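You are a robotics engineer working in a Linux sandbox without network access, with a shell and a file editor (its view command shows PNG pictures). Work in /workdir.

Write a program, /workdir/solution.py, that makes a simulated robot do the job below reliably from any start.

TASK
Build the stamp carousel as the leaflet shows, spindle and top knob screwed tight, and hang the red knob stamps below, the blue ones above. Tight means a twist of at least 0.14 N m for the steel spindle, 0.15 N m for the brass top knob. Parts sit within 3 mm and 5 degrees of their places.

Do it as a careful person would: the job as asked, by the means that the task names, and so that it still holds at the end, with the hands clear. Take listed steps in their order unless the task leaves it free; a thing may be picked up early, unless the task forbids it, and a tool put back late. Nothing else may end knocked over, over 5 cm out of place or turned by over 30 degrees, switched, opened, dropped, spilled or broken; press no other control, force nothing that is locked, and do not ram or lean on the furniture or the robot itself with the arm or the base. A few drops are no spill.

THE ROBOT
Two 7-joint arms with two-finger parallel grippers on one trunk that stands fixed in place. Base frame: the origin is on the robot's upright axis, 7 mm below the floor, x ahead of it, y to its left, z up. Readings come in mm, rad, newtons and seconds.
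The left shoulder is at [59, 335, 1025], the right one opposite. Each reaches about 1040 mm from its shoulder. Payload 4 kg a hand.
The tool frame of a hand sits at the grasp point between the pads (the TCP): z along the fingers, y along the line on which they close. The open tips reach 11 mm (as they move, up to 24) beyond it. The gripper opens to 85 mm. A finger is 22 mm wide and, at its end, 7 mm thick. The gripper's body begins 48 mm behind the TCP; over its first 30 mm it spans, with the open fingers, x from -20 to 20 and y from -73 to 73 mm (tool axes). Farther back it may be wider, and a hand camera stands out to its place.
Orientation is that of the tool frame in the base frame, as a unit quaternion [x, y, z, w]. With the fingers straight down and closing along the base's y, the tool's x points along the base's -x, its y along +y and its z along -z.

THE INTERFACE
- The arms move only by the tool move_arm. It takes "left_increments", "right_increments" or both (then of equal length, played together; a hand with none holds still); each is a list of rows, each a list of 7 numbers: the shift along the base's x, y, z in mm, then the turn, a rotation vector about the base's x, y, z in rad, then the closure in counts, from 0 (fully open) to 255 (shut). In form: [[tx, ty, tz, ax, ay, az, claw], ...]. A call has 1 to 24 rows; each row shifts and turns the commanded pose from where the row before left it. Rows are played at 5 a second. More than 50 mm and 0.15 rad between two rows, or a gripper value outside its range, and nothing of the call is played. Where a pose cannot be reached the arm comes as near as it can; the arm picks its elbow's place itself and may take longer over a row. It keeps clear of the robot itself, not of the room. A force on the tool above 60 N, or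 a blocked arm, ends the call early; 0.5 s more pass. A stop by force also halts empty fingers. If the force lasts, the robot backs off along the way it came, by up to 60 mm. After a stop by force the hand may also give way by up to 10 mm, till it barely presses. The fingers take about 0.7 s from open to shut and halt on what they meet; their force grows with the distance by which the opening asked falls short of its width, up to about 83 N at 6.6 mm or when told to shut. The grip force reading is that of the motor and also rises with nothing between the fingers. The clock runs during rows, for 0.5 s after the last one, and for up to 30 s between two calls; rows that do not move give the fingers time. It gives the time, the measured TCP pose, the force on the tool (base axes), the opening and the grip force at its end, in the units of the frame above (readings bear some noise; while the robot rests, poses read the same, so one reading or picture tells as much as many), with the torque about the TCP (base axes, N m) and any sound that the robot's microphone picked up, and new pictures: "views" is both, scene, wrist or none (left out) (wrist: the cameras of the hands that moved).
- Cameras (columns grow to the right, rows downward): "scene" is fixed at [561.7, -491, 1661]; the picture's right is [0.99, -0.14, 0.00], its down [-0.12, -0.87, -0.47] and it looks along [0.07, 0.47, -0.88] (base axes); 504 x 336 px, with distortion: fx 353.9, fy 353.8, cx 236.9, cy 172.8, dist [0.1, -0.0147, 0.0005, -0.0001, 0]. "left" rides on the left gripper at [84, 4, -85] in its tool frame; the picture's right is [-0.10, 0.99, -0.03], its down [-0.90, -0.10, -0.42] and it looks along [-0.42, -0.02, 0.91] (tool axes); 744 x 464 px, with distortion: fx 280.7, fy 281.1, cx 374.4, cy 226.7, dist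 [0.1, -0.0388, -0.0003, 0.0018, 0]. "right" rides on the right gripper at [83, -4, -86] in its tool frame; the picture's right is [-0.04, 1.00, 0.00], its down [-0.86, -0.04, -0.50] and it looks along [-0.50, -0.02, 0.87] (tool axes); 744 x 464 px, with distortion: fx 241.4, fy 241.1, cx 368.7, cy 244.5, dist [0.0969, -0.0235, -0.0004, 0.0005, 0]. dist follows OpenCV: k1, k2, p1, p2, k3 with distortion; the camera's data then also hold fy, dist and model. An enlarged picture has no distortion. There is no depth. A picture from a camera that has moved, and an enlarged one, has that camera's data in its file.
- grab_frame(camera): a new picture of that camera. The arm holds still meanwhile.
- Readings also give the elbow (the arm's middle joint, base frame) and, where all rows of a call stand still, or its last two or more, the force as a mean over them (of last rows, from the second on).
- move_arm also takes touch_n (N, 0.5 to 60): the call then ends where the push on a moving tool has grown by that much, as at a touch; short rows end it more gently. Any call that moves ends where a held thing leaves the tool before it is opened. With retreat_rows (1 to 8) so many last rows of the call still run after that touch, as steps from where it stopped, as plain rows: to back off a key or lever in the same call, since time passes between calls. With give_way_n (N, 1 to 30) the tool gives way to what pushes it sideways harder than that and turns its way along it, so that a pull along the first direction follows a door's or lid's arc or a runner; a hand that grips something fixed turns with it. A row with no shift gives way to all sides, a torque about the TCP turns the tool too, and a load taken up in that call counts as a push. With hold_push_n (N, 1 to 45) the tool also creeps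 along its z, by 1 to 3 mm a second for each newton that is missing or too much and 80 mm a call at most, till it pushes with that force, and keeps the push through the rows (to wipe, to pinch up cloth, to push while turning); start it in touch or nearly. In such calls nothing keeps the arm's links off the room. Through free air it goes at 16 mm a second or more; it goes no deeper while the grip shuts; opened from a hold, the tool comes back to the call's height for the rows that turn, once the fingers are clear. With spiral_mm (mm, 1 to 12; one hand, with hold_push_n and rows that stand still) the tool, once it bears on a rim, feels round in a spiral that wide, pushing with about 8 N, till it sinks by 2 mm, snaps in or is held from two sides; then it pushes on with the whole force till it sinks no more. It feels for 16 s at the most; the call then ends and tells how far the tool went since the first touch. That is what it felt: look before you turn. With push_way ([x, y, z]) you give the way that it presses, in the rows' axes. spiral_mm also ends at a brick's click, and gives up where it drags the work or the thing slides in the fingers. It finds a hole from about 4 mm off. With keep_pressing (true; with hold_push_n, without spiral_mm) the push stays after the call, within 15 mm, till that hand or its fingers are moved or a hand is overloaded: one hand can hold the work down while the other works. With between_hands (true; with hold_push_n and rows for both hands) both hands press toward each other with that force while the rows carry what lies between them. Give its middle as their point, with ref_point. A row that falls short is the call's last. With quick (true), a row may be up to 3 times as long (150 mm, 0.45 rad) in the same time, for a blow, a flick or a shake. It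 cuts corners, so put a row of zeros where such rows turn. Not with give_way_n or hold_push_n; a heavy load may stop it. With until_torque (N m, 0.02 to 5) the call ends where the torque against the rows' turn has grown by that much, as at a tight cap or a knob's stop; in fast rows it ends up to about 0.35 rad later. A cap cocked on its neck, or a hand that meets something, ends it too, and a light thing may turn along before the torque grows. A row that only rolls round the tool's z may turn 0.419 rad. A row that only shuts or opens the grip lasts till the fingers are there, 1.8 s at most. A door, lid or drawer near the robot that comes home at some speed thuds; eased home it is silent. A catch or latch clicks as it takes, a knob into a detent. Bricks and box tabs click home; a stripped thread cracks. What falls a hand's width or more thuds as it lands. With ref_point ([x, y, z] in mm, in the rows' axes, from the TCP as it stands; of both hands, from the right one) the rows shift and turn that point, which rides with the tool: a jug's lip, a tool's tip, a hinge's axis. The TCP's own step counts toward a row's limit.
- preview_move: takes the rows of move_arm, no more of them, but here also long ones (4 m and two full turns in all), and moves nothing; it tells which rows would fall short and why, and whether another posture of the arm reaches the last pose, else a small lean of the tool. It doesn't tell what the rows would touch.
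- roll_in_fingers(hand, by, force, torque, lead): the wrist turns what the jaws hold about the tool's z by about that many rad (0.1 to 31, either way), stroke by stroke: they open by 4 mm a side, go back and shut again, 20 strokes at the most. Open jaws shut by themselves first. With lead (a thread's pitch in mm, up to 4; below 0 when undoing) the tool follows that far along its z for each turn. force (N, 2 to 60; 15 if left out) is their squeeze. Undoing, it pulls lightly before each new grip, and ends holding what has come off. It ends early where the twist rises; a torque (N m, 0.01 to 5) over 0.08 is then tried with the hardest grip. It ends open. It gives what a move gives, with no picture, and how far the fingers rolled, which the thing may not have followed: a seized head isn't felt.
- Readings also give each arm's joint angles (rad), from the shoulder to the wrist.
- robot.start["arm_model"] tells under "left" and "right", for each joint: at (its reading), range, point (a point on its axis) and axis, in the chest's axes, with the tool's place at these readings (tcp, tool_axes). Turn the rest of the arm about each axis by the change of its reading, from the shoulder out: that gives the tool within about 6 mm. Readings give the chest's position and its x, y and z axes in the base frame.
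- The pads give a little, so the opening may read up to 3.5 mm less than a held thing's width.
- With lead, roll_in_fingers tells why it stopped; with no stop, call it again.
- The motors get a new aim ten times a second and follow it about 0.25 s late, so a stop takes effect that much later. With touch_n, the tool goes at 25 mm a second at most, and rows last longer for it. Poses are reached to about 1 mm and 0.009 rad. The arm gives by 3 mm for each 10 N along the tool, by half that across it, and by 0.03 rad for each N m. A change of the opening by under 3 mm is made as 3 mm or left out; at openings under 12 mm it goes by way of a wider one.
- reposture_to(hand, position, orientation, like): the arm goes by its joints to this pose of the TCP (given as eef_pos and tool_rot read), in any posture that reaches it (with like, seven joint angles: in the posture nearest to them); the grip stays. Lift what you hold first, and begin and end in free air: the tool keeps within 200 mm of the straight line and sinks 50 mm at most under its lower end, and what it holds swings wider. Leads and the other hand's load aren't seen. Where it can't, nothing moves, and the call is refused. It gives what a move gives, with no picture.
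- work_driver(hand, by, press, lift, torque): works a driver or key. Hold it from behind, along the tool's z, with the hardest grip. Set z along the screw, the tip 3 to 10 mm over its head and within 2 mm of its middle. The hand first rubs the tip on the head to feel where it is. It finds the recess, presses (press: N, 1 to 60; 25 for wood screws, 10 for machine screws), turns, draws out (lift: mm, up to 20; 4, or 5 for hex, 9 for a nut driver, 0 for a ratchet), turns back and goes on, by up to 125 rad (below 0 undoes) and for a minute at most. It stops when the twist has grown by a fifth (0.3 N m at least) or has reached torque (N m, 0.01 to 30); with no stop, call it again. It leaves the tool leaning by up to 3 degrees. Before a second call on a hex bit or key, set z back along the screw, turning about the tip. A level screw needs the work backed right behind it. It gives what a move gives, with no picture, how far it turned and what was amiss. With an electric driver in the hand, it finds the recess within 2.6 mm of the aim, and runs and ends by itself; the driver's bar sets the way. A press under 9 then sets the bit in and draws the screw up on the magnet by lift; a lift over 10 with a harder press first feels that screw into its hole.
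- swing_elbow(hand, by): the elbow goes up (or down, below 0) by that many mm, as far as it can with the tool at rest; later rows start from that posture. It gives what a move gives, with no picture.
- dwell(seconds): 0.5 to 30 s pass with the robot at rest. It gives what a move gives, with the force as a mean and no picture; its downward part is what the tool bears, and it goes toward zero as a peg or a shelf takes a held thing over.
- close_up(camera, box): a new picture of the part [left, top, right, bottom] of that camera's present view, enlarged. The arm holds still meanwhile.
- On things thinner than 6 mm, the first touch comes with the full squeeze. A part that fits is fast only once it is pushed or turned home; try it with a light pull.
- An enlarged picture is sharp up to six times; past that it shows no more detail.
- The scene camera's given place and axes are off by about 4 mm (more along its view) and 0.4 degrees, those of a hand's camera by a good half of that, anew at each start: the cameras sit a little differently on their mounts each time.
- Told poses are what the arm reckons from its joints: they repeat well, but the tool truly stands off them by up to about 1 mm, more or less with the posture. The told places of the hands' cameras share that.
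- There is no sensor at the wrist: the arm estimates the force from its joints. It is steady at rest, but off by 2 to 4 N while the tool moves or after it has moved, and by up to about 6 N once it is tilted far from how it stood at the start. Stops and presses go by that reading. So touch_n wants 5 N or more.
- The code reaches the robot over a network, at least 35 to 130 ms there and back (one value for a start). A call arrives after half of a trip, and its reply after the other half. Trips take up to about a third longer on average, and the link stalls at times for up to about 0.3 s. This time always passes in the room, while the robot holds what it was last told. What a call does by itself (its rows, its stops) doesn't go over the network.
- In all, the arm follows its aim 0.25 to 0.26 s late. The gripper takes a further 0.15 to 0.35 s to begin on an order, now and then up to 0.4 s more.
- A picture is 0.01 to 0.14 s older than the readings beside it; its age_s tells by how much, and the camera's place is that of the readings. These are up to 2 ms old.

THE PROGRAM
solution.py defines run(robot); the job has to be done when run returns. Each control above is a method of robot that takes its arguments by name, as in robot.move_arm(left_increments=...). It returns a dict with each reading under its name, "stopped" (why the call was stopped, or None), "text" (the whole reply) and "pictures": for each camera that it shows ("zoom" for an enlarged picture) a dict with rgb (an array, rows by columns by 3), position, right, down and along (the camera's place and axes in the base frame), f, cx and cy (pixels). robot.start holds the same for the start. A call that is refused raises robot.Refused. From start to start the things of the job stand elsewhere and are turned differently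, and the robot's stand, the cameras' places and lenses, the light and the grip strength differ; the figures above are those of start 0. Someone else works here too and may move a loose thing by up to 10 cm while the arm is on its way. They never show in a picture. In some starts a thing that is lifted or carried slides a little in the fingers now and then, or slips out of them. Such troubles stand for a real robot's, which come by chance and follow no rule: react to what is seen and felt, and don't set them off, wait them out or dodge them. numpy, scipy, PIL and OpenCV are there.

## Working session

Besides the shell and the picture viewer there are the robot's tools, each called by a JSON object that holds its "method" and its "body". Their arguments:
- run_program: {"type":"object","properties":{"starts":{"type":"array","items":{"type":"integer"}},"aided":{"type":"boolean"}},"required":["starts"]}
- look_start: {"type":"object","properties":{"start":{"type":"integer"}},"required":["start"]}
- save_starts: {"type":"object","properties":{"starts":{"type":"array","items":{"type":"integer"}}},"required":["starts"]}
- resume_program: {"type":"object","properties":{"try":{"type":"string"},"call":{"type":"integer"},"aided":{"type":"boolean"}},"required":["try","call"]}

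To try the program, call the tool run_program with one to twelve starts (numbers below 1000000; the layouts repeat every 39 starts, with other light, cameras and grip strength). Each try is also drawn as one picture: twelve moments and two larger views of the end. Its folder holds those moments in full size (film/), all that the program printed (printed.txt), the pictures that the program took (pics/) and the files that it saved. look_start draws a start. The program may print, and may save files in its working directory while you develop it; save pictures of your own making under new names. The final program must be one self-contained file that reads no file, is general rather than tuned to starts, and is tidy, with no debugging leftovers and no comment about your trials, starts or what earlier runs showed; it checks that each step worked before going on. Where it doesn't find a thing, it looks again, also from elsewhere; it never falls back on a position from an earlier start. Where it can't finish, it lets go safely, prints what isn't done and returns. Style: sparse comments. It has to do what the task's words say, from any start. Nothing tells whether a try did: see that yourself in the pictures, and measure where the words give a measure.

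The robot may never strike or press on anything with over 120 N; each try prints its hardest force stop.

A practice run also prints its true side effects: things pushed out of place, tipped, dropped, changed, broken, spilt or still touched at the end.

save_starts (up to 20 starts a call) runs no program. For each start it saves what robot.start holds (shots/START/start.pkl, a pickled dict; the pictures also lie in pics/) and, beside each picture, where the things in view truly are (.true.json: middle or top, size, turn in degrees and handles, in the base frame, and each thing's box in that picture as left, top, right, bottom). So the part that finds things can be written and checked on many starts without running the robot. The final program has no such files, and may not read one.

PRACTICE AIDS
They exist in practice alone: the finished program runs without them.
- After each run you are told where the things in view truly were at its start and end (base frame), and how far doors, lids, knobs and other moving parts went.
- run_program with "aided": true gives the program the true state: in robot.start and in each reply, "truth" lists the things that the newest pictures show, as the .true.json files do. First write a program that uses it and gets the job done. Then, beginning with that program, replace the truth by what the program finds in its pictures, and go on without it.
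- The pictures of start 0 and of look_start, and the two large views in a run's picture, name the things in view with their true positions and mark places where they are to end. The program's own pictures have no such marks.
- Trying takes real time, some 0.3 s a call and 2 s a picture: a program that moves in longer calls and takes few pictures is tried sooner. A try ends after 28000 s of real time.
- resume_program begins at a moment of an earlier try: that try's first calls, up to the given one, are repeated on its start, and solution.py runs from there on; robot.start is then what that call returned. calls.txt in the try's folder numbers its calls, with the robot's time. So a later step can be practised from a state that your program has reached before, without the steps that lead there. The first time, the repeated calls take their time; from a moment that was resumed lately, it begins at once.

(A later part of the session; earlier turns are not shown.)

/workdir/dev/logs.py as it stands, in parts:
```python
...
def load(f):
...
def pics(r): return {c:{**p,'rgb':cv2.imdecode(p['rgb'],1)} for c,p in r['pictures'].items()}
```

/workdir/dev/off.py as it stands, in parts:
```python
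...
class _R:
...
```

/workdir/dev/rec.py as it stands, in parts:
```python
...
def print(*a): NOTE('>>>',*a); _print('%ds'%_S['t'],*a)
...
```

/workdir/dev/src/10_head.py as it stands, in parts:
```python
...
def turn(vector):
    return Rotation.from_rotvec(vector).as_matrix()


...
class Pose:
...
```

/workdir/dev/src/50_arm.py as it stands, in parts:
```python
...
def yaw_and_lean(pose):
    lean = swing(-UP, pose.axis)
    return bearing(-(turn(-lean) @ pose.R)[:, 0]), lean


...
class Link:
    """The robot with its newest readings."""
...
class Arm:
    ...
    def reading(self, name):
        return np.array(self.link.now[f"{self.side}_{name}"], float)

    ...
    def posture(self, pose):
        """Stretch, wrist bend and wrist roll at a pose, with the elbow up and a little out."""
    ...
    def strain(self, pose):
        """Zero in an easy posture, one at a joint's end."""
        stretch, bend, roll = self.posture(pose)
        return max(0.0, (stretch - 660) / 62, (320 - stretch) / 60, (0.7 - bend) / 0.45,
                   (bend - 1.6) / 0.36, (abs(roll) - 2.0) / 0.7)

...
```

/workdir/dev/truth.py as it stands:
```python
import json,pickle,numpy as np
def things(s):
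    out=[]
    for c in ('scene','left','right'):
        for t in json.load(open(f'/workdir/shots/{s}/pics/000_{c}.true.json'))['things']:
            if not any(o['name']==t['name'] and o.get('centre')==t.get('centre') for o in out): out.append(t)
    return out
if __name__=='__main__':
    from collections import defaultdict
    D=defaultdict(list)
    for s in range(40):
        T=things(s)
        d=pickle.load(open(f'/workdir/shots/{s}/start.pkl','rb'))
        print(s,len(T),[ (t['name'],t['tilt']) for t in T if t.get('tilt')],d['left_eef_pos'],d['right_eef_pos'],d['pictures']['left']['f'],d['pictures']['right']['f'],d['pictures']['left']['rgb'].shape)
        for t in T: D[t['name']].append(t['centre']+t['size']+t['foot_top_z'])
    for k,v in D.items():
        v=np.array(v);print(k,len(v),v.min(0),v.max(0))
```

```bash
cd /workdir && cat dev/rec.py dev/off.py dev/logs.py dev/ed.py dev/t_plan.py; ls runs/012_start0 | head -20; ls runs
```

```text
# ---- dev recorder
import pickle as _pk
class _Rec:
    def __init__(s,robot):
        s._r=robot; s.Refused=robot.Refused; s.start=robot.start; s._f=open('log.pkl','wb'); s._n=0; s._put('start',{},robot.start)
    def _put(s,name,kw,r):
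        r=dict(r); r['pictures']={c:{**p,'rgb':cv2.imencode('.png',p['rgb'],[cv2.IMWRITE_PNG_COMPRESSION,1])[1]} for c,p in r.get('pictures',{}).items()}
        _pk.dump((name,kw,r),s._f); s._f.flush()
    def __getattr__(s,name):
        def f(**kw):
            r=getattr(s._r,name)(**kw); s._n+=1; s._put(name,kw,r)
            _S['n']=s._n; _S['t']=r.get('time_s',_S['t'])
            if r.get('stopped'): NOTE('     !',name,r['stopped'][:70])
            for k in r:
                if 'sound' in k or 'short' in k or 'heard' in k: NOTE('     !',k,str(r[k])[:300])
            return r
        return f
_run=run
def run(robot):
    _run(_Rec(robot))

_S={'n':0,'t':0,'f':open('notes.txt','w')}
def _fmt(a):
    if isinstance(a,(float,np.floating)): return '%.3g'%a if abs(a)<1 else '%.1f'%a
    if isinstance(a,np.ndarray): return '['+' '.join('%.1f'%v for v in a.ravel())+']'
    if isinstance(a,(list,tuple)): return '('+' '.join(map(_fmt,a))+')'
    return str(a)
def NOTE(*a): _S['f'].write('%d %ds '%(_S['n'],_S['t'])+' '.join(map(_fmt,a))+'\n'); _S['f'].flush()
_print=print
def print(*a): NOTE('>>>',*a); _print('%ds'%_S['t'],*a)
def TRACE(name,score,rated,p):
    if rated>.4: NOTE('      cand',name,score,rated,p.middle,p.pose.tilt/DEG)
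def SNAP(name,views,parts,others=None):
    ims=[]
    for v in views:
        im=np.zeros((464,744,3),np.uint8); a=(255*(v.rgb[:464,:744,::-1]/255.)**.8).astype(np.uint8); im[:a.shape[0],:a.shape[1]]=a
        for p in parts:
            for u in v.project(p.seen(v,others or parts)[0]): cv2.circle(im,(int(u[0]*8),int(u[1]*8)),6,(255,0,255),-1,cv2.LINE_AA,3)
        ims.append(im)
    cv2.imwrite('s%04d_%s.jpg'%(_S['n'],name),np.hstack(ims),[cv2.IMWRITE_JPEG_QUALITY,88])
# offline harness
import glob,sys,os,time
sys.path.insert(0,'/workdir/dev')
for _f in sorted(glob.glob('/workdir/dev/src/*.py')): exec(compile(open(_f).read(),_f,'exec'))
from logs import load,pics
np.set_printoptions(precision=2,suppress=True,linewidth=170)
class _R:
    Refused=Exception
def replay(name):
    """-> link, arms, [(index, view)], truth"""
    L=load(name); r=_R(); r.start={**L[0][2],'pictures':pics(L[0][2])}
    link=Link(r); arms={s:Arm(link,s) for s in('left','right')}; views=[]; T={}
    for i,(n,k,rep) in enumerate(L):
        link.now.update(rep)
        for t in rep.get('truth',[]): T[(t['name'],tuple(np.round(np.array(t['centre'])/6)))]=t
        if n in('grab_frame','close_up') and k['camera']!='scene':
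            v=View(list(pics(rep).values())[0],arms[k['camera']]); v.zoom=n=='close_up'; v.i=i; views.append(v)
    out=[]
    for t in T.values():
        if not any(o['name']==t['name'] and norm(np.subtract(o['centre'],t['centre']))<4 for o in out): out.append(t)
    return link,arms,views,out
def draw(view,parts,k=1,others=None,crop=False):
    im=cv2.resize((255*(view.rgb[:,:,::-1]/255.)**.75).astype(np.uint8),None,fx=k,fy=k,interpolation=cv2.INTER_CUBIC); A=[]
    for p in parts:
        if isinstance(p,np.ndarray): P=p; ok=np.ones(len(P),bool)
        else:
            P,N=p.outline(view.pose.p); ok=view.shows(P)
            for o in (others or parts):
                if o is not p and isinstance(o,Part): ok&=~o.hides(P,view.pose.p)
        U=(view.project(P[ok])+.5)*k-.5; A+=list(U)
        for u in U: cv2.circle(im,(int(u[0]*8),int(u[1]*8)),7*k,(255,0,255),-1,cv2.LINE_AA,3)
    if crop and A:
        A=np.array(A); c=((A.min(0)+A.max(0))/2); r=int((A.max(0)-A.min(0)).max()/2+15)
        im=cv2.resize(cv2.getRectSubPix(im,(2*r,2*r),tuple(map(float,c))),(crop,crop),interpolation=cv2.INTER_AREA)
    elif crop: return None
    return im
def sheet(ims,n,f):
    ims=[i for i in ims if i is not None]
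    H=max(i.shape[0] for i in ims);W=max(i.shape[1] for i in ims)
    ims=[cv2.copyMakeBorder(i,0,H-i.shape[0],0,W-i.shape[1],0) for i in ims]
    while len(ims)%n: ims.append(ims[0]*0)
    cv2.imwrite('/workdir/my/'+f,np.vstack([np.hstack(ims[i:i+n]) for i in range(0,len(ims),n)]))
SH={'iron carousel foot':FOOT,'brass spacer tube':BRASS_TUBE,'large slotted wheel':LARGE_WHEEL,'red knob stamp':RED_STAMP,'black spacer tube':BLACK_TUBE,'small slotted wheel':SMALL_WHEEL,'blue knob stamp':BLUE_STAMP,'steel spindle':SPINDLE,'brass top knob':KNOB}
def NOTE(*a): print(*a)
def TRACE(*a): pass
def SNAP(*a): pass
import pickle,cv2,glob
def load(f):
    if not f.endswith('.pkl'): f=sorted(glob.glob(f'/workdir/runs/{f}*/log.pkl'))[-1]
    out=[]
    with open(f,'rb') as h:
        while True:
            try: n,k,r=pickle.load(h)
            except Exception: break
            out.append((n,k,r))
    return out
def pics(r): return {c:{**p,'rgb':cv2.imdecode(p['rgb'],1)} for c,p in r['pictures'].items()}
class Src:
    def __init__(s,n):
        import glob; s.f=glob.glob(f'/workdir/dev/src/{n}*')[0]; s.t=open(s.f).read()
    def sub(s,a,b):
        assert a in s.t,a
        s.t=s.t.replace(a,b); s.save()
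    def between(s,a,b,new):
        i=s.t.index(a); j=s.t.index(b,i+1) if b else len(s.t); s.t=s.t[:i]+new+s.t[j:]; s.save()
    def save(s): open(s.f,'w').write(s.t)
# dry planning over all layouts from truth
exec(open('/workdir/dev/off.py').read())
import pickle
from truth import things
def NOTE(*a): pass
def world(n):
    r=_R(); r.start=pickle.load(open(f'/workdir/shots/{n}/start.pkl','rb')); job=Job(r); T=[t for t in things(n) if t['name'] in SH]; b=job.bench
    ft=[t for t in T if 'foot' in t['name']][0]; s=b.scale=ft['size'][0]/132; z=ft['foot_top_z'][0]
    b.parts=[Part(SH[t['name']],Pose([*t['centre'][:2],t['foot_top_z'][0]],turn(UP*t['yaw']*DEG)),s) for t in T]
    b.foot=[p for p in b.parts if p.shape is FOOT][0]; b.foot.pose=Pose(b.foot.pose.p)
    b.mat=Pose(b.foot.pose.p); b.half=np.array([190.,400]); b.bare=b.mat.to_world(square(130,20))
    for p in b.parts: p.quality=1; p.inspected=True
    return job
for n in map(int,sys.argv[1:]):
    try: job=world(n)
    except IndexError: continue
    out=[]; t0=time.time()
    def NOTE(*a):
        if a[0]=='fetch': out.append('%s %.1f/%.1f/%.1f'%(a[1][:3],*a[2:]))
    def pick(arm,part,slant): out[-1]+=arm.side[0].upper()+'%g'%slant; job.p=part
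    def move_over(part,then): out[-1]+=' RELAY'; part.pose=Pose([400,then.sign*200,part.pose.p[2]])
    job.pick=pick; job.move_over=move_over
    for shape in SEAT:
        if not job.loose(shape): p=Part(shape,Pose([0,0,0]),job.bench.scale); job.bench.parts.append(p)
        else:
            try: job.fetch(shape,[[job.on_axis(52 if shape is SPINDLE else 231),job.on_axis(SEAT[shape])]])
            except Trouble as e: out.append('FAIL')
            p=job.loose(shape)[0]
        p.pose=Pose(job.on_axis(SEAT[shape]).p); job.built[shape]=p
        for w,st in ((LARGE_WHEEL,RED_STAMP),(SMALL_WHEEL,BLUE_STAMP)):
            if (w,shape) in((LARGE_WHEEL,LARGE_WHEEL),(SMALL_WHEEL,KNOB)):
                wh=job.built[w]
                while job.loose(st) and sum(o is wh for o,_ in job.hung)<w.slots:
                    sl=[k for k in range(w.slots) if (wh,k) not in job.hung]
                    try: _,j=job.fetch(st,[[hanging(wh,k,w.radius-w.place+st.radius+9,5),hanging(wh,k)] for k in sl])
                    except Trouble: out.append('FAIL'); break
                    job.p.pose=hanging(wh,sl[j]); job.hung[wh,sl[j]]=job.p
    print(n,job.bench.foot.pose.p[:2],'%.0fs'%(time.time()-t0),', '.join(out))
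calls.txt
film
film.png
log.pkl
notes.txt
pics
printed.txt
s0035_pick.jpg
s0042_sight.jpg
s0045_sight.jpg
s0048_sight.jpg
s0051_sight.jpg
s0058_confirm.jpg
s0066_confirm.jpg
s0072_pick.jpg
s0084_sight.jpg
s0087_sight.jpg
s0097_confirm.jpg
s0104_pick.jpg
s0111_sight.jpg
003_start1
004_start1
005_start1
006_start1
007_start1
008_start0
008_start14
008_start17
009_start12
009_start14
009_start17
009_start19
009_start24
009_start39
010_start24
011_start1
012_start0
012_start1
012_start12
012_start17
```

```bash
cd /workdir; grep -v -e 'cand' -e '  watch' runs/012_start0/notes.txt | cut -c1-170
```

```text
30 49s survey 0.922 [628.7 49.4 754.3] [639.3 4.2 756.5] ([3.3 0.3 -1.3] [2.0 -1.6 -2.3]) ()
30 49s fetch spindle 1.0 2.2 3.2
35 89s pick spindle left 0 [688.5 168.3 904.0] [-0.1 -1.1 -0.2] 0.654
42 98s   sight 0.628 [-2.0 0.4 -1.1] 0.41
45 100s   sight 0.645 [0.2 0.3 0.7] 0.203
48 102s   sight 0.648 [-0.8 -0.7 1.2] 0.356
51 104s   sight 0.679 [0.9 0.5 2.2] 0.14
53 109s      ! move_arm stopped in row 12 (left hand): the force on the tool changed by as muc
54 110s   lowered 0.0149 [-0.4 1.0 -1.9]
58 112s   confirm spindle [0.2 0.1 3.2] 0.695
60 176s   roll 15.0 6 [638.9 5.3 931.7] 15.0 None
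61 236s   roll 13.8 5 [639.1 6.2 929.6] 15.0 None
62 272s      ! roll_in_fingers the twist at the wrist rose to the torque asked for
62 272s   roll 3.4 4 [638.3 5.9 929.6] 15.0 the twist at the wrist rose to the torque asked for
66 274s   confirm spindle [0.2 0.1 -1.7] 0.668
66 274s fetch brass tube 0.137 2.9 3.1
72 290s pick brass tube right 0.46 [524.5 -111.4 797.1] [-0.7 -0.2 -0.0] 0.56
80 302s >>> the carousel is not where it was
84 307s   sight 0.661 [-1.9 0.3 3.0] 0.211
87 308s   sight 0.658 [-0.0 0.2 -0.1] 0.236
92 323s      ! move_arm stopped in row 7 (right hand): the force on the tool changed by as muc
93 324s   lowered 2.6 [-1.6 -0.1 -0.9]
97 327s   confirm brass tube [-0.1 -0.0 1.8] 0.704
97 327s fetch large wheel 0.0893 2.6 2.7
104 341s pick large wheel left 0.46 [693.8 302.7 770.9] [0.3 -0.6 0.4] 0.833
111 351s   sight 0.651 [-1.2 0.0 2.1] 0.255
114 352s   sight 0.676 [0.3 -0.1 -0.0] 0.294
117 354s   sight 0.646 [-0.2 0.4 0.3] 0.256
121 367s      ! move_arm stopped in row 9 (left hand): the force on the tool changed by as much
122 368s   lowered -0.0654 [0.2 0.9 -1.6]
126 371s   confirm large wheel [0.0 -0.0 -0.2] 0.687
135 380s inspect red stamp 0.727 [473.7 141.5 783.2] 0.169
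147 397s inspect red stamp 0.699 [783.4 -278.1 779.1] 14.5
147 397s fetch red stamp 3.28e-06 0.392 0.392
153 412s pick red stamp left 0 [473.7 141.5 803.1] [0.1 -0.4 0.1] 0.737
160 421s   sight 0.636 [0.7 -0.5 -0.3] 0.717
164 425s   sight 0.603 [0.1 -0.0 0.3] 0.784
167 427s   sight 0.611 [0.0 0.1 -0.5] 0.431
171 432s   sight 0.531 [0.1 0.0 0.5] 0.254
171 432s   slid 0 1.0 [-0.1 -0.5 -1.0]
176 437s     hung 0 [-0.6 0.3 29.0] 0.0632 0.702 64
176 437s fetch red stamp 0.0199 0.323 0.91
179 445s      ! right hand would fall short row 11 (row 11: joint 4 at its end (1 is at the shoulder); short by 7.0 mm and 0.052 rad; another posture of the arm reaches t
179 445s >>> the way is out of reach
179 445s fetch red stamp 0.064 0.428 0.713
183 456s pick red stamp right 0 [669.2 -175.7 803.3] [2.5 1.1 -0.0] 0.247
193 467s >>> the red stamp is not where it was
193 467s fetch red stamp 0.202 0.436 1.0
196 474s pick red stamp right 0 [687.9 -123.0 803.1] [-0.1 -0.3 0.2] 0.847
203 484s   sight 0.67 [0.2 1.0 -0.6] 0.817
207 487s   sight 0.608 [0.2 0.1 -0.1] 0.232
211 492s   sight 0.603 [0.5 0.0 -0.2] 1.1
211 492s   slid 2 0.642 [1.9 -0.8 -1.7]
216 497s     hung 2 [-0.2 -0.2 29.0] 0.141 0.751 79
216 497s fetch red stamp 0.000438 1.1 1.1
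219 503s pick red stamp right 0 [635.1 -131.0 803.3] [0.6 0.1 0.1] 0.847
226 512s   sight 0.759 [0.2 -0.1 -0.7] 0.431
230 515s   sight 0.756 [0.2 -0.0 -0.0] 0.24
233 517s   sight 0.734 [-0.0 0.0 -0.0] 0.232
237 521s   sight 0.72 [-0.1 0.0 1.3] 0.943
237 521s   slid 3 0.626 [0.0 -1.0 -3.4]
242 526s     hung 3 [-0.4 0.7 28.8] 0.105 0.816 112
242 526s fetch red stamp 0.00109 0.331 1.8
245 531s pick red stamp right 0 [724.5 -189.6 802.9] [-0.3 -0.6 0.2] 0.845
252 541s   sight 0.719 [0.8 -0.1 -0.1] 0.147
256 544s   sight 0.696 [-0.2 -0.0 0.3] 0.0839
260 548s   sight 0.645 [-0.5 -0.1 -0.2] 0.538
260 548s   slid 1 0.444 [0.4 -2.0 -2.3]
265 554s     hung 1 [0.1 0.0 28.5] 0.483 0.693 158
265 554s fetch red stamp 0.0161 4.2 5.7
268 560s pick red stamp right 0.2 [783.9 -283.1 798.3] [0.1 -0.4 0.2] 0.871
275 570s   sight 0.746 [0.2 -0.2 -0.7] 0.14
279 573s   sight 0.694 [0.1 -0.2 -0.1] 0.376
283 578s   sight 0.7 [0.0 0.2 0.9] 0.588
283 578s   slid 4 0.539 [0.1 0.3 -1.3]
288 583s     hung 4 [-0.4 -0.2 28.5] 0.0627 0.776 150
288 583s fetch black tube 0.0141 1.8 1.8
293 595s pick black tube left 0.4 [791.0 55.8 796.9] [-0.3 -0.7 0.0] 0.556
300 605s   sight 0.837 [0.4 -0.9 -1.9] 0.959
303 607s   sight 0.835 [-0.3 0.2 -0.1] 0.444
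307 619s      ! move_arm stopped in row 9 (left hand): the force on the tool changed by as much
308 620s   lowered -0.24 [-0.2 -0.3 0.9]
312 623s   confirm black tube [-0.1 -0.3 -0.6] 0.826
321 632s inspect small wheel 0.724 [454.1 313.2 764.4] 0.248
321 632s fetch small wheel 5.12e-05 0.426 0.618
325 641s pick small wheel left 0.2 [454.1 313.2 769.9] [-0.1 -0.2 0.5] 0.721
332 651s   sight 0.711 [0.6 -0.0 -0.9] 0.435
336 662s      ! move_arm stopped in row 9 (left hand): the force on the tool changed by as much
337 663s   lowered -0.477 [0.1 0.8 1.8]
341 666s   confirm small wheel [0.1 -0.2 -1.4] 0.726
341 666s fetch knob 0.165 3.6 3.8
345 674s pick knob left 0 [508.6 40.0 771.6] [-0.8 -0.1 0.0] 0.572
352 682s   sight 0.718 [0.9 -0.2 -0.9] 0.322
355 685s   sight 0.683 [0.0 -0.1 -0.4] 0.482
358 687s   sight 0.703 [-0.1 0.0 0.5] 0.664
360 692s      ! move_arm stopped in row 12 (left hand): the force on the tool changed by as muc
361 693s   lowered 4.3 [1.1 -0.2 0.3]
365 696s   confirm knob [-0.2 -0.2 5.3] 0.744
367 760s   roll 13.6 5 [640.2 4.5 976.9] 37.7 None
368 823s   roll 12.6 5 [640.3 4.6 977.6] 37.7 None
369 865s      ! roll_in_fingers the twist at the wrist rose to the torque asked for
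369 865s   roll 5.4 4 [639.5 6.0 977.0] 37.7 the twist at the wrist rose to the torque asked for
373 867s   confirm knob [-0.3 -0.4 0.4] 0.771
382 878s inspect blue stamp 0.716 [765.6 141.5 783.4] 0.226
382 878s fetch blue stamp 5.94e-07 1.1 1.3
388 889s pick blue stamp right 0 [662.6 -304.5 795.0] [-0.7 -0.5 0.2] 0.754
395 899s   sight 0.759 [0.8 0.9 -0.6] 0.526
399 903s   sight 0.755 [-0.3 -0.1 0.1] 0.258
402 905s   sight 0.768 [-0.2 0.0 -0.1] 0.295
406 910s   sight 0.675 [0.1 0.0 -0.2] 0.0823
406 910s   slid 1 0.274 [1.4 -0.3 -2.2]
411 916s     hung 1 [-0.1 0.0 28.5] 0.321 0.707 158
411 916s fetch blue stamp 0.00167 1.8 2.0
417 930s pick blue stamp left 0 [500.2 -66.9 803.2] [-0.3 -0.9 0.1] 0.784
424 939s   sight 0.673 [-0.3 0.2 0.1] 0.496
428 943s   sight 0.569 [-0.1 0.0 0.2] 0.339
432 949s   sight 0.646 [3.3 -0.1 -0.6] 2.7
432 949s   slid 0 1.8 [0.1 0.2 -0.3]
437 954s     hung 0 [0.0 -0.5 28.8] 0.103 0.73 60
437 954s fetch blue stamp 0.0907 1.8 3.3
441 964s      ! right hand would fall short row 14 (row 14: joint 4 at its end (1 is at the shoulder); short by 20.0 mm and 0.07 rad; another posture of the arm reaches t
441 964s >>> the way is out of reach
441 964s fetch blue stamp 0.428 2.1 3.5
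442 964s      ! right hand would fall short row 15 (row 15: joint 4 at its end (1 is at the shoulder); short by 17.0 mm and 0.07 rad; another posture of the arm reaches t
442 964s >>> the way is out of reach
442 964s fetch blue stamp 0.542 2.1 3.9
443 964s      ! right hand would fall short row 14 (row 14: joint 4 at its end (1 is at the shoulder); short by 20.0 mm and 0.07 rad; another posture of the arm reaches t
443 964s >>> the way is out of reach
443 964s fetch blue stamp 0.533 2.2 3.7
444 964s      ! right hand would fall short row 15 (row 15: joint 4 at its end (1 is at the shoulder); short by 17.0 mm and 0.07 rad; another posture of the arm reaches t
444 964s >>> the way is out of reach
444 964s fetch blue stamp 0.878 2.2 3.8
445 964s      ! right hand would fall short row 15 (row 15: joint 4 at its end (1 is at the shoulder); short by 17.0 mm and 0.07 rad; another posture of the arm reaches t
445 964s >>> the way is out of reach
445 964s fetch blue stamp 0.657 2.4 4.9
446 964s      ! right hand would fall short row 15 (row 15: joint 4 at its end (1 is at the shoulder); short by 17.0 mm and 0.07 rad; another posture of the arm reaches t
446 964s >>> the way is out of reach
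446 964s fetch blue stamp 0.717 2.2 5.9
447 964s      ! right hand would fall short row 9, 10 (row 9: joint 4 at its end (1 is at the shoulder); short by 22.0 mm and 0.105 rad; another posture of the arm reache
447 964s >>> the way is out of reach
447 964s >>> Not finished: the way is out of reach.
```

```bash
cd /workdir && grep -v -e 'cand' -e '  watch' -e ' sight' runs/012_start12/notes.txt | cut -c1-200
```

```text
30 50s survey 0.925 [550.5 59.1 756.2] [432.8 133.5 757.3] ([1.5 -1.2 -0.5] [1.4 -4.1 -0.4]) ()
30 50s fetch spindle 0.283 4.66e-05 0.283
35 88s pick spindle left 0 [664.9 161.8 905.9] [-0.7 0.6 -0.0] 0.749
53 107s      ! move_arm stopped in row 14 (left hand): the force on the tool changed by as muc
54 107s   lowered 4.3 [-1.3 0.5 -2.7]
58 110s   confirm spindle [0.1 -0.4 5.3] 0.817
60 174s   roll 15.0 6 [432.6 133.3 938.0] 14.8 None
61 233s   roll 13.6 5 [432.9 132.5 935.7] 14.8 None
62 272s      ! roll_in_fingers the twist at the wrist rose to the torque asked for
62 272s   roll 5.2 4 [432.7 133.8 934.1] 14.8 the twist at the wrist rose to the torque asked for
66 275s   confirm spindle [-0.0 -0.1 -0.0] 0.75
66 275s fetch brass tube 0.107 3.1 3.2
69 280s pick brass tube left 0.46 [605.3 180.2 797.8] [0.1 1.3 -0.0] 0.488
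87 308s      ! move_arm stopped in row 8 (left hand): the force on the tool changed by as much
88 309s   lowered -0.267 [1.0 2.2 0.5]
92 312s   confirm brass tube [0.2 0.2 0.2] 0.852
92 312s fetch large wheel 0.133 2.7 2.8
95 317s pick large wheel left 0.46 [615.7 273.5 772.8] [0.1 -0.8 -0.1] 0.843
100 325s      ! move_arm stopped in row 10 (left hand): the held thing left the tool; the comma
100 325s      ! heard thud
100 325s >>> the part left the fingers
104 328s   confirm large wheel [-0.2 -0.2 1.9] 0.0887
104 328s >>> the large wheel is not on the carousel
128 374s again ()
128 374s fetch large wheel 0.297 2.8 3.1
132 390s pick large wheel left 0.46 [598.4 258.6 772.9] [-0.2 -0.6 0.0] 0.82
149 416s      ! move_arm stopped in row 9 (left hand): the force on the tool changed by as much
150 417s   lowered -0.272 [0.1 0.8 -0.9]
154 420s   confirm large wheel [0.2 0.1 -0.8] 0.77
166 436s inspect red stamp 0.758 [669.3 -259.9 785.6] 0.212
166 436s fetch red stamp 0.000248 0.278 0.279
171 449s pick red stamp left 0 [561.7 140.9 805.9] [0.0 -1.0 -0.0] 0.853
186 465s   slid 0 0.366 [0.3 2.5 0.0]
191 470s     hung 0 [-0.3 0.3 28.8] 0.149 0.806 169
191 470s fetch red stamp 0.000219 0.25 0.412
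196 483s pick red stamp right 0 [669.3 -260.0 805.5] [0.1 -0.2 0.2] 0.821
211 501s   slid 4 0.443 [-1.4 1.7 -1.3]
216 506s     hung 4 [-0.1 0.3 28.9] 0.111 0.809 115
216 506s fetch red stamp 8.07e-06 0.358 1.4
219 512s pick red stamp right 0 [594.0 -185.5 805.3] [0.1 -0.2 0.2] 0.847
234 531s   slid 2 1.2 [-1.6 1.5 -1.6]
239 536s     hung 2 [-0.2 -0.1 28.8] 0.37 0.764 134
239 536s fetch red stamp 0.000845 0.253 1.6
242 543s pick red stamp right 0 [724.8 -216.6 797.1] [-0.9 -0.6 0.1] 0.734
257 562s   slid 3 0.577 [0.0 0.5 -1.0]
262 568s     hung 3 [-0.3 0.9 29.0] 0.154 0.814 72
262 568s fetch red stamp 0.00137 0.286 2.6
269 584s pick red stamp left 0.2 [647.3 -63.5 805.4] [-3.2 -2.6 0.0] 0.11
280 600s >>> the red stamp is not where it was
280 600s fetch red stamp 0.0718 0.481 0.993
283 606s      ! left hand would fall short row 15 (row 15: joint 4, 6 at its end (1 is at the shoulder); short by 10.0 mm and 0.017 rad; another posture of the arm reaches the last pose)
283 606s >>> the way is out of reach
283 606s fetch red stamp 0.121 0.483 0.978
284 606s      ! left hand would fall short row 15 (row 15: joint 4, 6 at its end (1 is at the shoulder); short by 8.0 mm and 0.017 rad; another posture of the arm reaches the last pose)
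284 606s >>> the way is out of reach
284 606s fetch red stamp 0.107 0.626 1.1
285 606s      ! left hand would fall short row 15 (row 15: joint 4, 6 at its end (1 is at the shoulder); short by 10.0 mm and 0.017 rad; another posture of the arm reaches the last pose)
285 606s >>> the way is out of reach
285 606s fetch red stamp 0.112 0.577 1.0
288 617s >>> the arm fell short
288 617s fetch red stamp 0.114 1.4 2.2
292 624s pick red stamp left 0 [644.7 20.5 805.3] [0.1 -0.1 0.1] 0.835
307 644s   slid 1 0.912 [-1.2 2.7 0.1]
312 649s     hung 1 [-0.3 -0.2 29.0] 0.0841 0.764 59
312 649s fetch black tube 0.000586 1.4 1.4
315 654s pick black tube left 0 [629.6 58.3 807.8] [-0.0 -0.2 0.0] 0.826
329 679s      ! move_arm stopped in row 9 (left hand): the force on the tool changed by as much
330 680s   lowered 0.229 [0.9 2.2 -0.5]
334 682s   confirm black tube [0.1 -0.1 -0.8] 0.87
334 682s fetch small wheel 0.000153 5.74e-07 0.0826
337 687s pick small wheel left 0 [449.8 302.9 773.3] [0.3 -0.8 -0.4] 0.757
354 712s      ! move_arm stopped in row 10 (left hand): the force on the tool changed by as muc
355 713s   lowered -0.934 [0.1 0.6 0.2]
359 715s   confirm small wheel [-0.2 0.2 -1.5] 0.754
359 715s fetch knob 0.189 2.97e-07 0.189
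362 722s pick knob left 0 [383.7 16.7 767.0] [-0.4 -0.8 0.1] 0.73
377 743s      ! move_arm stopped in row 11 (left hand): the force on the tool changed by as muc
378 744s   lowered 5.0 [1.5 0.7 0.1]
382 746s   confirm knob [0.2 -0.4 5.0] 0.733
384 814s   roll 15.0 6 [433.4 134.4 978.6] 37.2 None
385 876s   roll 13.6 5 [433.1 134.5 977.6] 37.6 None
386 917s      ! roll_in_fingers the twist at the wrist rose to the torque asked for
386 917s   roll 5.2 4 [432.1 135.9 978.3] 37.6 the twist at the wrist rose to the torque asked for
390 919s   confirm knob [-0.2 -0.4 0.5] 0.773
402 936s inspect blue stamp 0.655 [494.0 -342.1 761.4] 93.2
402 936s fetch blue stamp 0.000495 0.737 0.899
405 943s pick blue stamp right 0 [530.0 -154.2 805.4] [0.1 -0.2 0.1] 0.786
420 961s   slid 3 0.35 [-0.1 0.7 -3.4]
425 967s     hung 3 [-0.2 1.0 28.9] 0.0784 0.679 57
425 967s fetch blue stamp 0.000167 0.741 1.1
429 977s      ! left hand would fall short row 14 (row 14: joint 4 at its end (1 is at the shoulder); short by 8.0 mm and 0.017 rad; another posture of the arm reaches the last pose)
429 977s >>> the way is out of reach
429 977s fetch blue stamp 0.103 0.801 1.2
430 977s      ! left hand would fall short row 9 (row 9: the arm is stretched; short by 8.0 mm and 0.035 rad; another posture of the arm reaches the last pose)
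430 977s >>> the way is out of reach
430 977s fetch blue stamp 0.0911 1.3 2.1
434 987s pick blue stamp right 0 [639.4 -105.8 805.8] [-0.1 -0.1 0.1] 0.804
449 1009s   slid 2 0.297 [-0.9 -0.8 -0.8]
454 1016s     hung 2 [1.6 0.7 28.6] 0.418 0.686 146
454 1016s fetch blue stamp 0.000167 0.842 1.2
457 1023s      ! left hand would fall short row 14 (row 14: joint 4 at its end (1 is at the shoulder); short by 8.0 mm and 0.017 rad; another posture of the arm reaches the last pose)
457 1023s >>> the way is out of reach
457 1023s fetch blue stamp 0.0122 1.0 1.4
458 1023s      ! left hand would fall short row 13 (row 13: joint 4, 6 at its end (1 is at the shoulder); short by 7.0 mm and 0.017 rad; another posture of the arm reaches the last pose)
458 1023s >>> the way is out of reach
458 1023s fetch blue stamp 0.0558 1.3 1.7
459 1023s      ! left hand would fall short row 13 (row 13: joint 4, 6 at its end (1 is at the shoulder); short by 7.0 mm and 0.017 rad; another posture of the arm reaches the last pose)
459 1023s >>> the way is out of reach
459 1023s fetch blue stamp 0.168 1.4 2.0
460 1023s      ! left hand would fall short row 13 (row 13: joint 4, 6 at its end (1 is at the shoulder); short by 7.0 mm and 0.017 rad; another posture of the arm reaches the last pose)
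460 1023s >>> the way is out of reach
460 1023s fetch blue stamp 0.173 1.8 2.4
463 1034s >>> the arm fell short
463 1034s fetch blue stamp 0.283 1.4 1.8
464 1034s      ! left hand would fall short row 4, 6, 7, 10 (row 4: joint 4, 6 at its end (1 is at the shoulder); short by 2.0 mm and 0.052 rad; another posture of the arm reaches the last pose)
464 1034s >>> the way is out of reach
464 1034s fetch blue stamp 0.257 2.4 2.8
465 1034s      ! left hand would fall short row 8 (row 8: joint 4, 6 at its end (1 is at the shoulder); short by 9.0 mm and 0.0 rad; another posture of the arm reaches the last pose)
465 1034s >>> the way is out of reach
465 1034s >>> Not finished: the way is out of reach.
```

```bash
cd /workdir && cat > dev/t_reach.py <<'EOF'
exec(open('/workdir/dev/off.py').read())
for name in sys.argv[1:]:
    L=load(name); r=_R(); r.start={**L[0][2],'pictures':pics(L[0][2])}
    link=Link(r); arms={s:Arm(link,s) for s in('left','right')}
    print(name, arms['left'].upper, arms['left'].fore, arms['left'].palm, arms['left'].shoulder)
    for i,(n,k,rep) in enumerate(L):
        if n=='preview_move':
            key=[x for x in rep if 'fall short' in x]
            if key:
                side=key[0].split()[0]; a=arms[side]; P=a.pose
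                print(i,side,'q',a.reading('joint angles'),'\n   ',rep[key[0]][:260])
                if '-v' in os.environ.get('V',''):
                  for j,row in enumerate(k[side+'_increments']):
                    P=Pose(P.p+row[:3],turn(row[3:6])@P.R); print('      ',j+1,P.p,np.array(a.posture(P)),'%.2f'%a.strain(P), '%.2f'%yaw_and_lean(P)[0], yaw_and_lean(P)[1])
        else: link.now.update(rep)
EOF
V=-v python3 dev/t_reach.py 012_start0 | sed -n '1,42p'; V=-v python3 dev/t_reach.py 012_start12 | awk '/^283 |^429 |^464 /{p=1} /^284 |^430 |^465 /{p=0} p'
```

```text
012_start0 420.82192195749496 314.45212672201785 309.5002100160838 [  58.8  335.4 1024.6]
179 right q [-0.65  0.34 -0.07  1.73 -0.84  1.26 -0.09] 
    row 11 (row 11: joint 4 at its end (1 is at the shoulder); short by 7.0 mm and 0.052 rad; another posture of the arm reaches the last pose)
       1 [ 526.89 -359.41 1056.8 ] [486.85   1.04   0.31] 0.00 2.21 [ 0.66 -0.4   0.  ]
       2 [ 542.86 -335.84 1056.8 ] [499.55   1.01   0.27] 0.00 2.40 [ 0.6  -0.36  0.  ]
       3 [ 558.83 -312.27 1056.8 ] [516.03   1.01   0.24] 0.00 2.60 [ 0.53 -0.32  0.  ]
       4 [ 574.8  -288.69 1056.8 ] [536.07   1.03   0.21] 0.00 2.80 [ 0.46 -0.28  0.  ]
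       5 [ 590.77 -265.12 1056.8 ] [559.36   1.08   0.16] 0.00 3.00 [ 0.39 -0.24  0.  ]
       6 [ 606.74 -241.54 1056.8 ] [585.56   1.16   0.09] 0.00 -3.08 [ 0.33 -0.2   0.  ]
       7 [ 622.71 -217.97 1056.8 ] [614.33   1.26  -0.01] 0.00 -2.88 [ 0.26 -0.16  0.  ]
       8 [ 638.68 -194.4  1056.8 ] [645.3    1.39  -0.14] 0.00 -2.68 [ 0.19 -0.12  0.  ]
       9 [ 654.65 -170.82 1056.8 ] [678.14   1.54  -0.29] 0.29 -2.48 [ 0.12 -0.08  0.  ]
       10 [ 670.62 -147.25 1056.8 ] [712.53   1.74  -0.47] 0.85 -2.28 [ 0.06 -0.04  0.  ]
       11 [ 686.59 -123.68 1056.8 ] [748.18   2.05  -0.73] 1.42 -2.09 [-0.01  0.    0.  ]
       12 [ 686.59 -123.68 1003.62] [725.44   1.81  -0.66] 1.06 -2.09 [-0.01  0.    0.  ]
       13 [ 686.59 -123.68  950.45] [705.98   1.61  -0.62] 0.74 -2.09 [-0.01  0.    0.  ]
       14 [ 686.59 -123.68  897.27] [690.08   1.46  -0.59] 0.49 -2.09 [-0.01  0.    0.  ]
       15 [ 686.59 -123.68  870.68] [683.54   1.39  -0.58] 0.38 -2.09 [-0.01  0.    0.  ]
441 right q [-0.35  0.34  0.33  1.75 -0.94  1.35 -0.02] 
    row 14 (row 14: joint 4 at its end (1 is at the shoulder); short by 20.0 mm and 0.07 rad; another posture of the arm reaches the last pose)
       1 [ 519.6 -369.6 1055.4] [482.27   1.06   0.34] 0.00 2.10 [ 0.69 -0.41  0.  ]
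       2 [ 537.4  -346.62 1055.4 ] [488.61   1.     0.38] 0.00 2.18 [ 0.64 -0.4   0.  ]
       3 [ 555.2  -323.64 1055.4 ] [498.12   0.96   0.43] 0.00 2.26 [ 0.59 -0.38  0.  ]
       4 [ 573.01 -300.67 1055.4 ] [510.7    0.93   0.5 ] 0.00 2.34 [ 0.53 -0.36  0.  ]
       5 [ 590.81 -277.69 1055.4 ] [526.23   0.92   0.56] 0.00 2.42 [ 0.48 -0.35  0.  ]
       6 [ 608.61 -254.71 1055.4 ] [544.51   0.94   0.62] 0.00 2.50 [ 0.42 -0.33  0.  ]
       7 [ 626.41 -231.73 1055.4 ] [565.33   0.98   0.67] 0.00 2.58 [ 0.37 -0.31  0.  ]
       8 [ 644.22 -208.76 1055.4 ] [588.45   1.03   0.69] 0.00 2.66 [ 0.32 -0.3   0.  ]
       9 [ 662.02 -185.78 1055.4 ] [613.66   1.11   0.7 ] 0.00 2.74 [ 0.26 -0.28  0.  ]
       10 [ 679.82 -162.8  1055.4 ] [640.72   1.2    0.69] 0.00 2.82 [ 0.21 -0.26  0.  ]
       11 [ 697.62 -139.82 1055.4 ] [669.43   1.32   0.65] 0.15 2.90 [ 0.16 -0.25  0.  ]
       12 [ 715.43 -116.85 1055.4 ] [699.57   1.47   0.59] 0.64 2.98 [ 0.1  -0.23  0.  ]
       13 [ 733.23  -93.87 1055.4 ] [730.97   1.71   0.47] 1.14 3.06 [ 0.05 -0.21  0.  ]
       14 [ 751.03  -70.89 1055.4 ] [763.46   1.84   0.36] 1.67 -3.14 [-0.  -0.2  0. ]
       15 [ 751.03  -70.89 1028.75] [752.17   1.81   0.37] 1.49 -3.14 [-0.  -0.2  0. ]
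       16 [ 751.03  -70.89 1002.11] [741.67   1.78   0.37] 1.32 -3.14 [-0.  -0.2  0. ]
       17 [751.03 -70.89 975.46] [731.99   1.64   0.42] 1.16 -3.14 [-0.  -0.2  0. ]
       18 [751.03 -70.89 948.82] [723.16   1.52   0.46] 1.02 -3.14 [-0.  -0.2  0. ]
       19 [751.03 -70.89 922.17] [715.22   1.43   0.49] 0.89 -3.14 [-0.  -0.2  0. ]
       20 [751.03 -70.89 895.52] [708.19   1.35   0.51] 0.78 -3.14 [-0.  -0.2  0. ]
       21 [751.03 -70.89 868.88] [702.1    1.28   0.53] 0.68 -3.14 [-0.  -0.2  0. ]
442 right q [-0.35  0.34  0.33  1.75 -0.94  1.35 -0.02] 
283 left q [-0.78  0.48  0.15  1.46 -0.64  1.7   0.5 ] 
    row 15 (row 15: joint 4, 6 at its end (1 is at the shoulder); short by 10.0 mm and 0.017 rad; another posture of the arm reaches the last pose)
       1 [ 429.8  504.3 1056.4] [550.1    1.53   0.21] 0.00 -2.62 [-0.72 -0.21  0.  ]
       2 [ 445.13  469.72 1056.4 ] [536.88   1.45   0.2 ] 0.00 -2.70 [-0.67 -0.19  0.  ]
       3 [ 460.46  435.14 1056.4 ] [527.79   1.37   0.18] 0.00 -2.77 [-0.61 -0.18  0.  ]
       4 [ 475.79  400.55 1056.4 ] [523.15   1.31   0.15] 0.00 -2.85 [-0.56 -0.16  0.  ]
       5 [ 491.12  365.97 1056.4 ] [523.19   1.26   0.1 ] 0.00 -2.92 [-0.51 -0.15  0.  ]
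       6 [ 506.45  331.39 1056.4 ] [528.     1.22   0.04] 0.00 -3.00 [-0.46 -0.13  0.  ]
       7 [ 521.78  296.81 1056.4 ] [537.54   1.21  -0.02] 0.00 -3.07 [-0.41 -0.12  0.  ]
       8 [ 537.11  262.22 1056.4 ] [551.62   1.21  -0.08] 0.00 3.14 [-0.36 -0.1   0.  ]
       9 [ 552.44  227.64 1056.4 ] [569.96   1.24  -0.13] 0.00 3.06 [-0.31 -0.09  0.  ]
       10 [ 567.77  193.06 1056.4 ] [592.21   1.29  -0.17] 0.00 2.99 [-0.26 -0.07  0.  ]
       11 [ 583.1   158.48 1056.4 ] [617.97   1.36  -0.18] 0.00 2.91 [-0.21 -0.06  0.  ]
       12 [ 598.43  123.89 1056.4 ] [646.84   1.46  -0.18] 0.00 2.84 [-0.16 -0.04  0.  ]
       13 [ 613.76   89.31 1056.4 ] [678.42   1.58  -0.15] 0.30 2.76 [-0.1  -0.03  0.  ]
       14 [ 629.09   54.73 1056.4 ] [712.34   1.76  -0.09] 0.84 2.69 [-0.05 -0.01  0.  ]
       15 [ 644.42   20.15 1056.4 ] [748.29   2.05   0.03] 1.42 2.61 [-0.  0.  0.]
       16 [ 644.42   20.15 1030.14] [736.68   2.01   0.03] 1.24 2.61 [-0.  0.  0.]
       17 [ 644.42   20.15 1003.87] [725.84   1.81  -0.03] 1.06 2.61 [-0.  0.  0.]
       18 [644.42  20.15 977.61] [715.8    1.69  -0.06] 0.90 2.61 [-0.  0.  0.]
       19 [644.42  20.15 951.34] [706.6    1.61  -0.07] 0.75 2.61 [-0.  0.  0.]
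       20 [644.42  20.15 925.08] [698.26   1.53  -0.09] 0.62 2.61 [-0.  0.  0.]
       21 [644.42  20.15 898.81] [690.82   1.46  -0.1 ] 0.50 2.61 [-0.  0.  0.]
       22 [644.42  20.15 872.55] [684.31   1.39  -0.11] 0.39 2.61 [-0.  0.  0.]
429 left q [-1.01  0.49 -0.21  1.46 -0.53  1.61  0.37] 
    row 14 (row 14: joint 4 at its end (1 is at the shoulder); short by 8.0 mm and 0.017 rad; another posture of the arm reaches the last pose)
       1 [ 430.   503.7 1056.7] [549.44   1.52   0.2 ] 0.00 -2.62 [-0.71 -0.21  0.  ]
       2 [ 449.42  473.68 1056.7 ] [541.42   1.45   0.2 ] 0.00 -2.70 [-0.66 -0.19  0.  ]
       3 [ 468.85  443.65 1056.7 ] [537.35   1.38   0.18] 0.00 -2.78 [-0.6  -0.18  0.  ]
       4 [ 488.27  413.63 1056.7 ] [537.46   1.33   0.15] 0.00 -2.86 [-0.55 -0.16  0.  ]
       5 [ 507.69  383.6  1056.7 ] [541.83   1.29   0.11] 0.00 -2.94 [-0.49 -0.15  0.  ]
       6 [ 527.12  353.58 1056.7 ] [550.47   1.27   0.06] 0.00 -3.02 [-0.43 -0.13  0.  ]
       7 [ 546.54  323.55 1056.7 ] [563.26   1.27   0.02] 0.00 -3.10 [-0.38 -0.11  0.  ]
       8 [ 565.96  293.53 1056.7 ] [579.98   1.29  -0.02] 0.00 3.10 [-0.32 -0.1   0.  ]
       9 [ 585.39  263.5  1056.7 ] [600.36   1.33  -0.05] 0.00 3.02 [-0.27 -0.08  0.  ]
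       10 [ 604.81  233.48 1056.7 ] [624.06   1.39  -0.06] 0.00 2.94 [-0.21 -0.07  0.  ]
       11 [ 624.23  203.45 1056.7 ] [650.75   1.48  -0.05] 0.00 2.86 [-0.16 -0.05  0.  ]
       12 [ 643.65  173.43 1056.7 ] [680.09   1.59  -0.02] 0.32 2.78 [-0.1  -0.04  0.  ]
       13 [ 663.08  143.4  1056.7 ] [711.73   1.76   0.04] 0.83 2.70 [-0.04 -0.02  0.  ]
       14 [ 682.5   113.38 1056.7 ] [745.38   2.05   0.18] 1.38 2.62 [ 0.01 -0.    0.  ]
       15 [ 682.5   113.38 1030.46] [733.73   1.95   0.15] 1.19 2.62 [ 0.01 -0.    0.  ]
       16 [ 682.5   113.38 1004.22] [722.84   1.78   0.1 ] 1.01 2.62 [ 0.01 -0.    0.  ]
       17 [682.5  113.38 977.98] [712.76   1.68   0.08] 0.85 2.62 [ 0.01 -0.    0.  ]
       18 [682.5  113.38 951.74] [703.51   1.59   0.06] 0.70 2.62 [ 0.01 -0.    0.  ]
       19 [682.5  113.38 925.49] [695.13   1.52   0.05] 0.57 2.62 [ 0.01 -0.    0.  ]
       20 [682.5  113.38 899.25] [687.64   1.45   0.03] 0.45 2.62 [ 0.01 -0.    0.  ]
       21 [682.5  113.38 873.01] [681.09   1.38   0.02] 0.34 2.62 [ 0.01 -0.    0.  ]
464 left q [ 0.32  1.08 -0.47  0.04  0.46  2.02  1.71] 
    row 4, 6, 7, 10 (row 4: joint 4, 6 at its end (1 is at the shoulder); short by 2.0 mm and 0.052 rad; another posture of the arm reaches the last pose)
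       1 [ 678.06  117.79 1057.1 ] [738.7    2.05   1.57] 1.27 1.24 [ 0.   -0.01  0.  ]
       2 [ 678.58  117.37 1057.1 ] [739.49   2.05   1.28] 1.28 1.52 [ 0.   -0.01  0.  ]
       3 [ 679.11  116.96 1057.1 ] [740.28   2.05   1.  ] 1.29 1.81 [ 0.   -0.01  0.  ]
       4 [ 679.63  116.54 1057.1 ] [741.07   2.05   0.71] 1.31 2.09 [ 0.01 -0.01  0.  ]
       5 [ 680.15  116.12 1057.1 ] [741.86   2.05   0.42] 1.32 2.38 [ 0.01 -0.01  0.  ]
       6 [ 680.67  115.71 1057.1 ] [742.66   2.05   0.14] 1.33 2.67 [ 0.01 -0.01  0.  ]
       7 [ 681.2   115.29 1057.1 ] [743.45   2.05  -0.15] 1.35 2.95 [ 0.01 -0.01  0.  ]
       8 [ 681.72  114.87 1057.1 ] [744.24   2.05  -0.43] 1.36 -3.05 [ 0.01 -0.01  0.  ]
       9 [ 682.24  114.45 1057.1 ] [745.04   2.05  -0.72] 1.37 -2.76 [ 0.01 -0.    0.  ]
       10 [ 682.5   114.25 1030.77] [733.73   1.95  -0.89] 1.19 -2.62 [ 0.02 -0.    0.  ]
       11 [682.5  114.25 978.1 ] [712.67   1.68  -0.97] 0.85 -2.62 [ 0.02 -0.    0.  ]
       12 [682.5  114.25 925.44] [694.97   1.52  -1.  ] 0.56 -2.62 [ 0.02 -0.    0.  ]
       13 [682.5  114.25 872.78] [680.9    1.38  -1.03] 0.34 -2.62 [ 0.02 -0.    0.  ]
```

```bash
cd /workdir && grep -v -e 'cand' runs/012_start17/notes.txt | cut -c1-200 | tail -45; python3 - <<'EOF'
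import pickle
s=pickle.load(open('/workdir/shots/1/start.pkl','rb'))
import numpy as np
np.set_printoptions(precision=3,suppress=True)
for k,v in s['arm_model']['left'].items(): print(k,np.array(v))
EOF
```

```text
186 448s   watch [-0.1 0.5 0.2] [0.2 -0.2 -0.4] (0.48 0 0 0.75)
186 448s   sight 0.783 [0.4 -0.0 -0.1] 0.155
186 448s   slid 2 0.854 [1.2 -0.4 -2.0]
191 453s   watch [0.2 0.0 -0.0] [0.1 -0.2 -0.5] (0.5 0.01 0.25 0.74)
191 453s     hung 2 [-0.4 -0.2 30.4] 0.16 0.791 212
191 453s fetch red stamp 0.000109 0.503 5.7
194 460s pick red stamp right 0.4 [700.9 -256.1 785.5] [-0.5 -0.4 0.2] 0.843
201 471s   watch [0.8 0.2 -0.0] [-0.5 -0.3 -0.6] (0.54 0.72 0.22 0.76)
201 471s   sight 0.802 [0.1 1.1 -0.5] 1.8
205 474s   watch [-0.2 -0.1 -0.1] [-0.3 -0.2 -0.8] (0.55 0.75 0.18 0.75)
205 474s   sight 0.72 [-0.1 -0.0 0.4] 0.845
209 479s   watch [0.2 -0.2 -0.3] [-0.4 -0.3 -1.3] (0.59 0.8 0.19 0.75)
209 479s   sight 0.683 [0.0 0.2 -0.3] 0.267
209 479s   slid 1 0.137 [1.4 0.5 0.0]
214 484s   watch [-0.2 -0.1 0.0] [-0.1 -0.2 -1.2] (0.57 0.81 0.21 0.78)
214 484s     hung 1 [-0.4 0.7 30.3] 0.266 0.747 146
214 484s fetch red stamp 0.0378 0.268 8.3
217 489s pick blue stamp right 0.2 [583.0 -84.1 791.3] [-0.3 0.5 0.1] 0.824
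223 498s put down blue stamp [608.0 -188.0 739.5] 0.86
225 502s      ! move_arm stopped in row 10 (right hand): the force on the tool changed by as mu
228 506s fetch red stamp 0.0378 0.268 0.306
231 510s pick red stamp right 0 [648.0 -73.2 791.3] [0.4 -0.4 -0.0] 0.853
238 521s   watch [0.1 -0.1 0.5] [-0.3 -0.7 -0.8] (0.6 0.75 0.21 0.8)
238 521s   sight 0.776 [0.5 0.5 -0.1] 0.628
242 524s   watch [-0.1 -0.2 -0.3] [-0.1 -0.6 -1.1] (0.59 0.79 0.22 0.77)
242 524s   sight 0.72 [-0.4 0.4 -0.0] 0.419
245 526s   watch [0.0 -0.1 -0.2] [-0.1 -0.5 -1.2] (0.62 0.8 0.21 0.77)
245 526s   sight 0.72 [0.1 -0.4 0.2] 0.304
249 530s   watch [-0.1 -0.0 0.2] [0.1 -0.6 -1.0] (0.55 0.78 0.22 0.73)
249 530s   sight 0.637 [-2.3 0.2 0.2] 2.4
249 530s   slid 0 1.4 [0.5 -0.1 -1.8]
254 536s   watch [-0.0 0.0 0.0] [0.1 -0.7 -1.2] (0.58 0.81 0.31 0.59)
254 536s     hung 0 [-1.0 -0.2 30.7] 0.0538 0.106 72
254 536s >>> the red stamp does not hang in its slot
279 584s     hung 3 [-0.5 -2.4 30.9] 0.193 0.39 433
279 584s     hung 4 [0.1 -4.9 30.9] 0.367 0.652 538
279 584s     hung 2 [-0.3 -1.5 30.8] 0.124 0.242 439
279 584s     hung 1 [3.0 -0.7 30.6] 0.245 0.246 300
279 584s again (red stamp)
301 655s     hung 3 [-0.7 -2.7 30.2] 0.14 0.407 461
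301 655s     hung 4 [10.6 -0.3 30.8] 0.157 0.203 549
301 655s again (red stamp)
323 726s     hung 3 [-1.1 -2.6 30.1] 0.1 0.431 400
323 726s again (red stamp)
323 726s >>> Not finished: no red stamp was found.
at [-0.649  0.826 -1.605  1.582  0.827  1.589  2.19 ]
range [[-3.054  3.054]
 [-2.199  2.199]
 [-3.054  3.054]
 [ 0.035  2.531]
 [-3.054  3.054]
 [-2.042  2.042]
 [-3.054  3.054]]
point [[  60.   330.  -128.4]
 [  56.8  334.3    0. ]
 [ 176.2  432.9  142.5]
 [ 295.9  524.   289.7]
 [ 413.   351.7  298. ]
 [ 474.3  265.3  299.9]
 [ 474.1  265.4  132.4]]
axis [[ 0.     0.    -1.   ]
 [-0.605  0.797  0.   ]
 [ 0.586  0.445  0.677]
 [ 0.56   0.382 -0.735]
 [ 0.579 -0.815  0.017]
 [ 0.815  0.58   0.001]
 [ 0.     0.001 -1.   ]]
slides [False False False False False False False]
tcp [474.2 265.5  -9.6]
tool_axes [[-1.     0.001 -0.   ]
 [ 0.001  1.     0.001]
 [ 0.     0.001 -1.   ]]
```

```bash
cd /workdir && ls runs/012_start17/*.jpg | tail -12; python3 - <<'EOF'
import cv2,numpy as np
a=[cv2.imread('/workdir/runs/012_start17/'+f) for f in ('s0249_sight.jpg','s0254_hung.jpg')]
cv2.imwrite('/workdir/my/a.png',np.vstack(a))
EOF
```

```text
runs/012_start17/s0214_hung.jpg
runs/012_start17/s0217_pick.jpg
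runs/012_start17/s0223_down.jpg
runs/012_start17/s0231_pick.jpg
runs/012_start17/s0238_sight.jpg
runs/012_start17/s0242_sight.jpg
runs/012_start17/s0245_sight.jpg
runs/012_start17/s0249_sight.jpg
runs/012_start17/s0254_hung.jpg
runs/012_start17/s0279_hung.jpg
runs/012_start17/s0301_hung.jpg
runs/012_start17/s0323_hung.jpg
```

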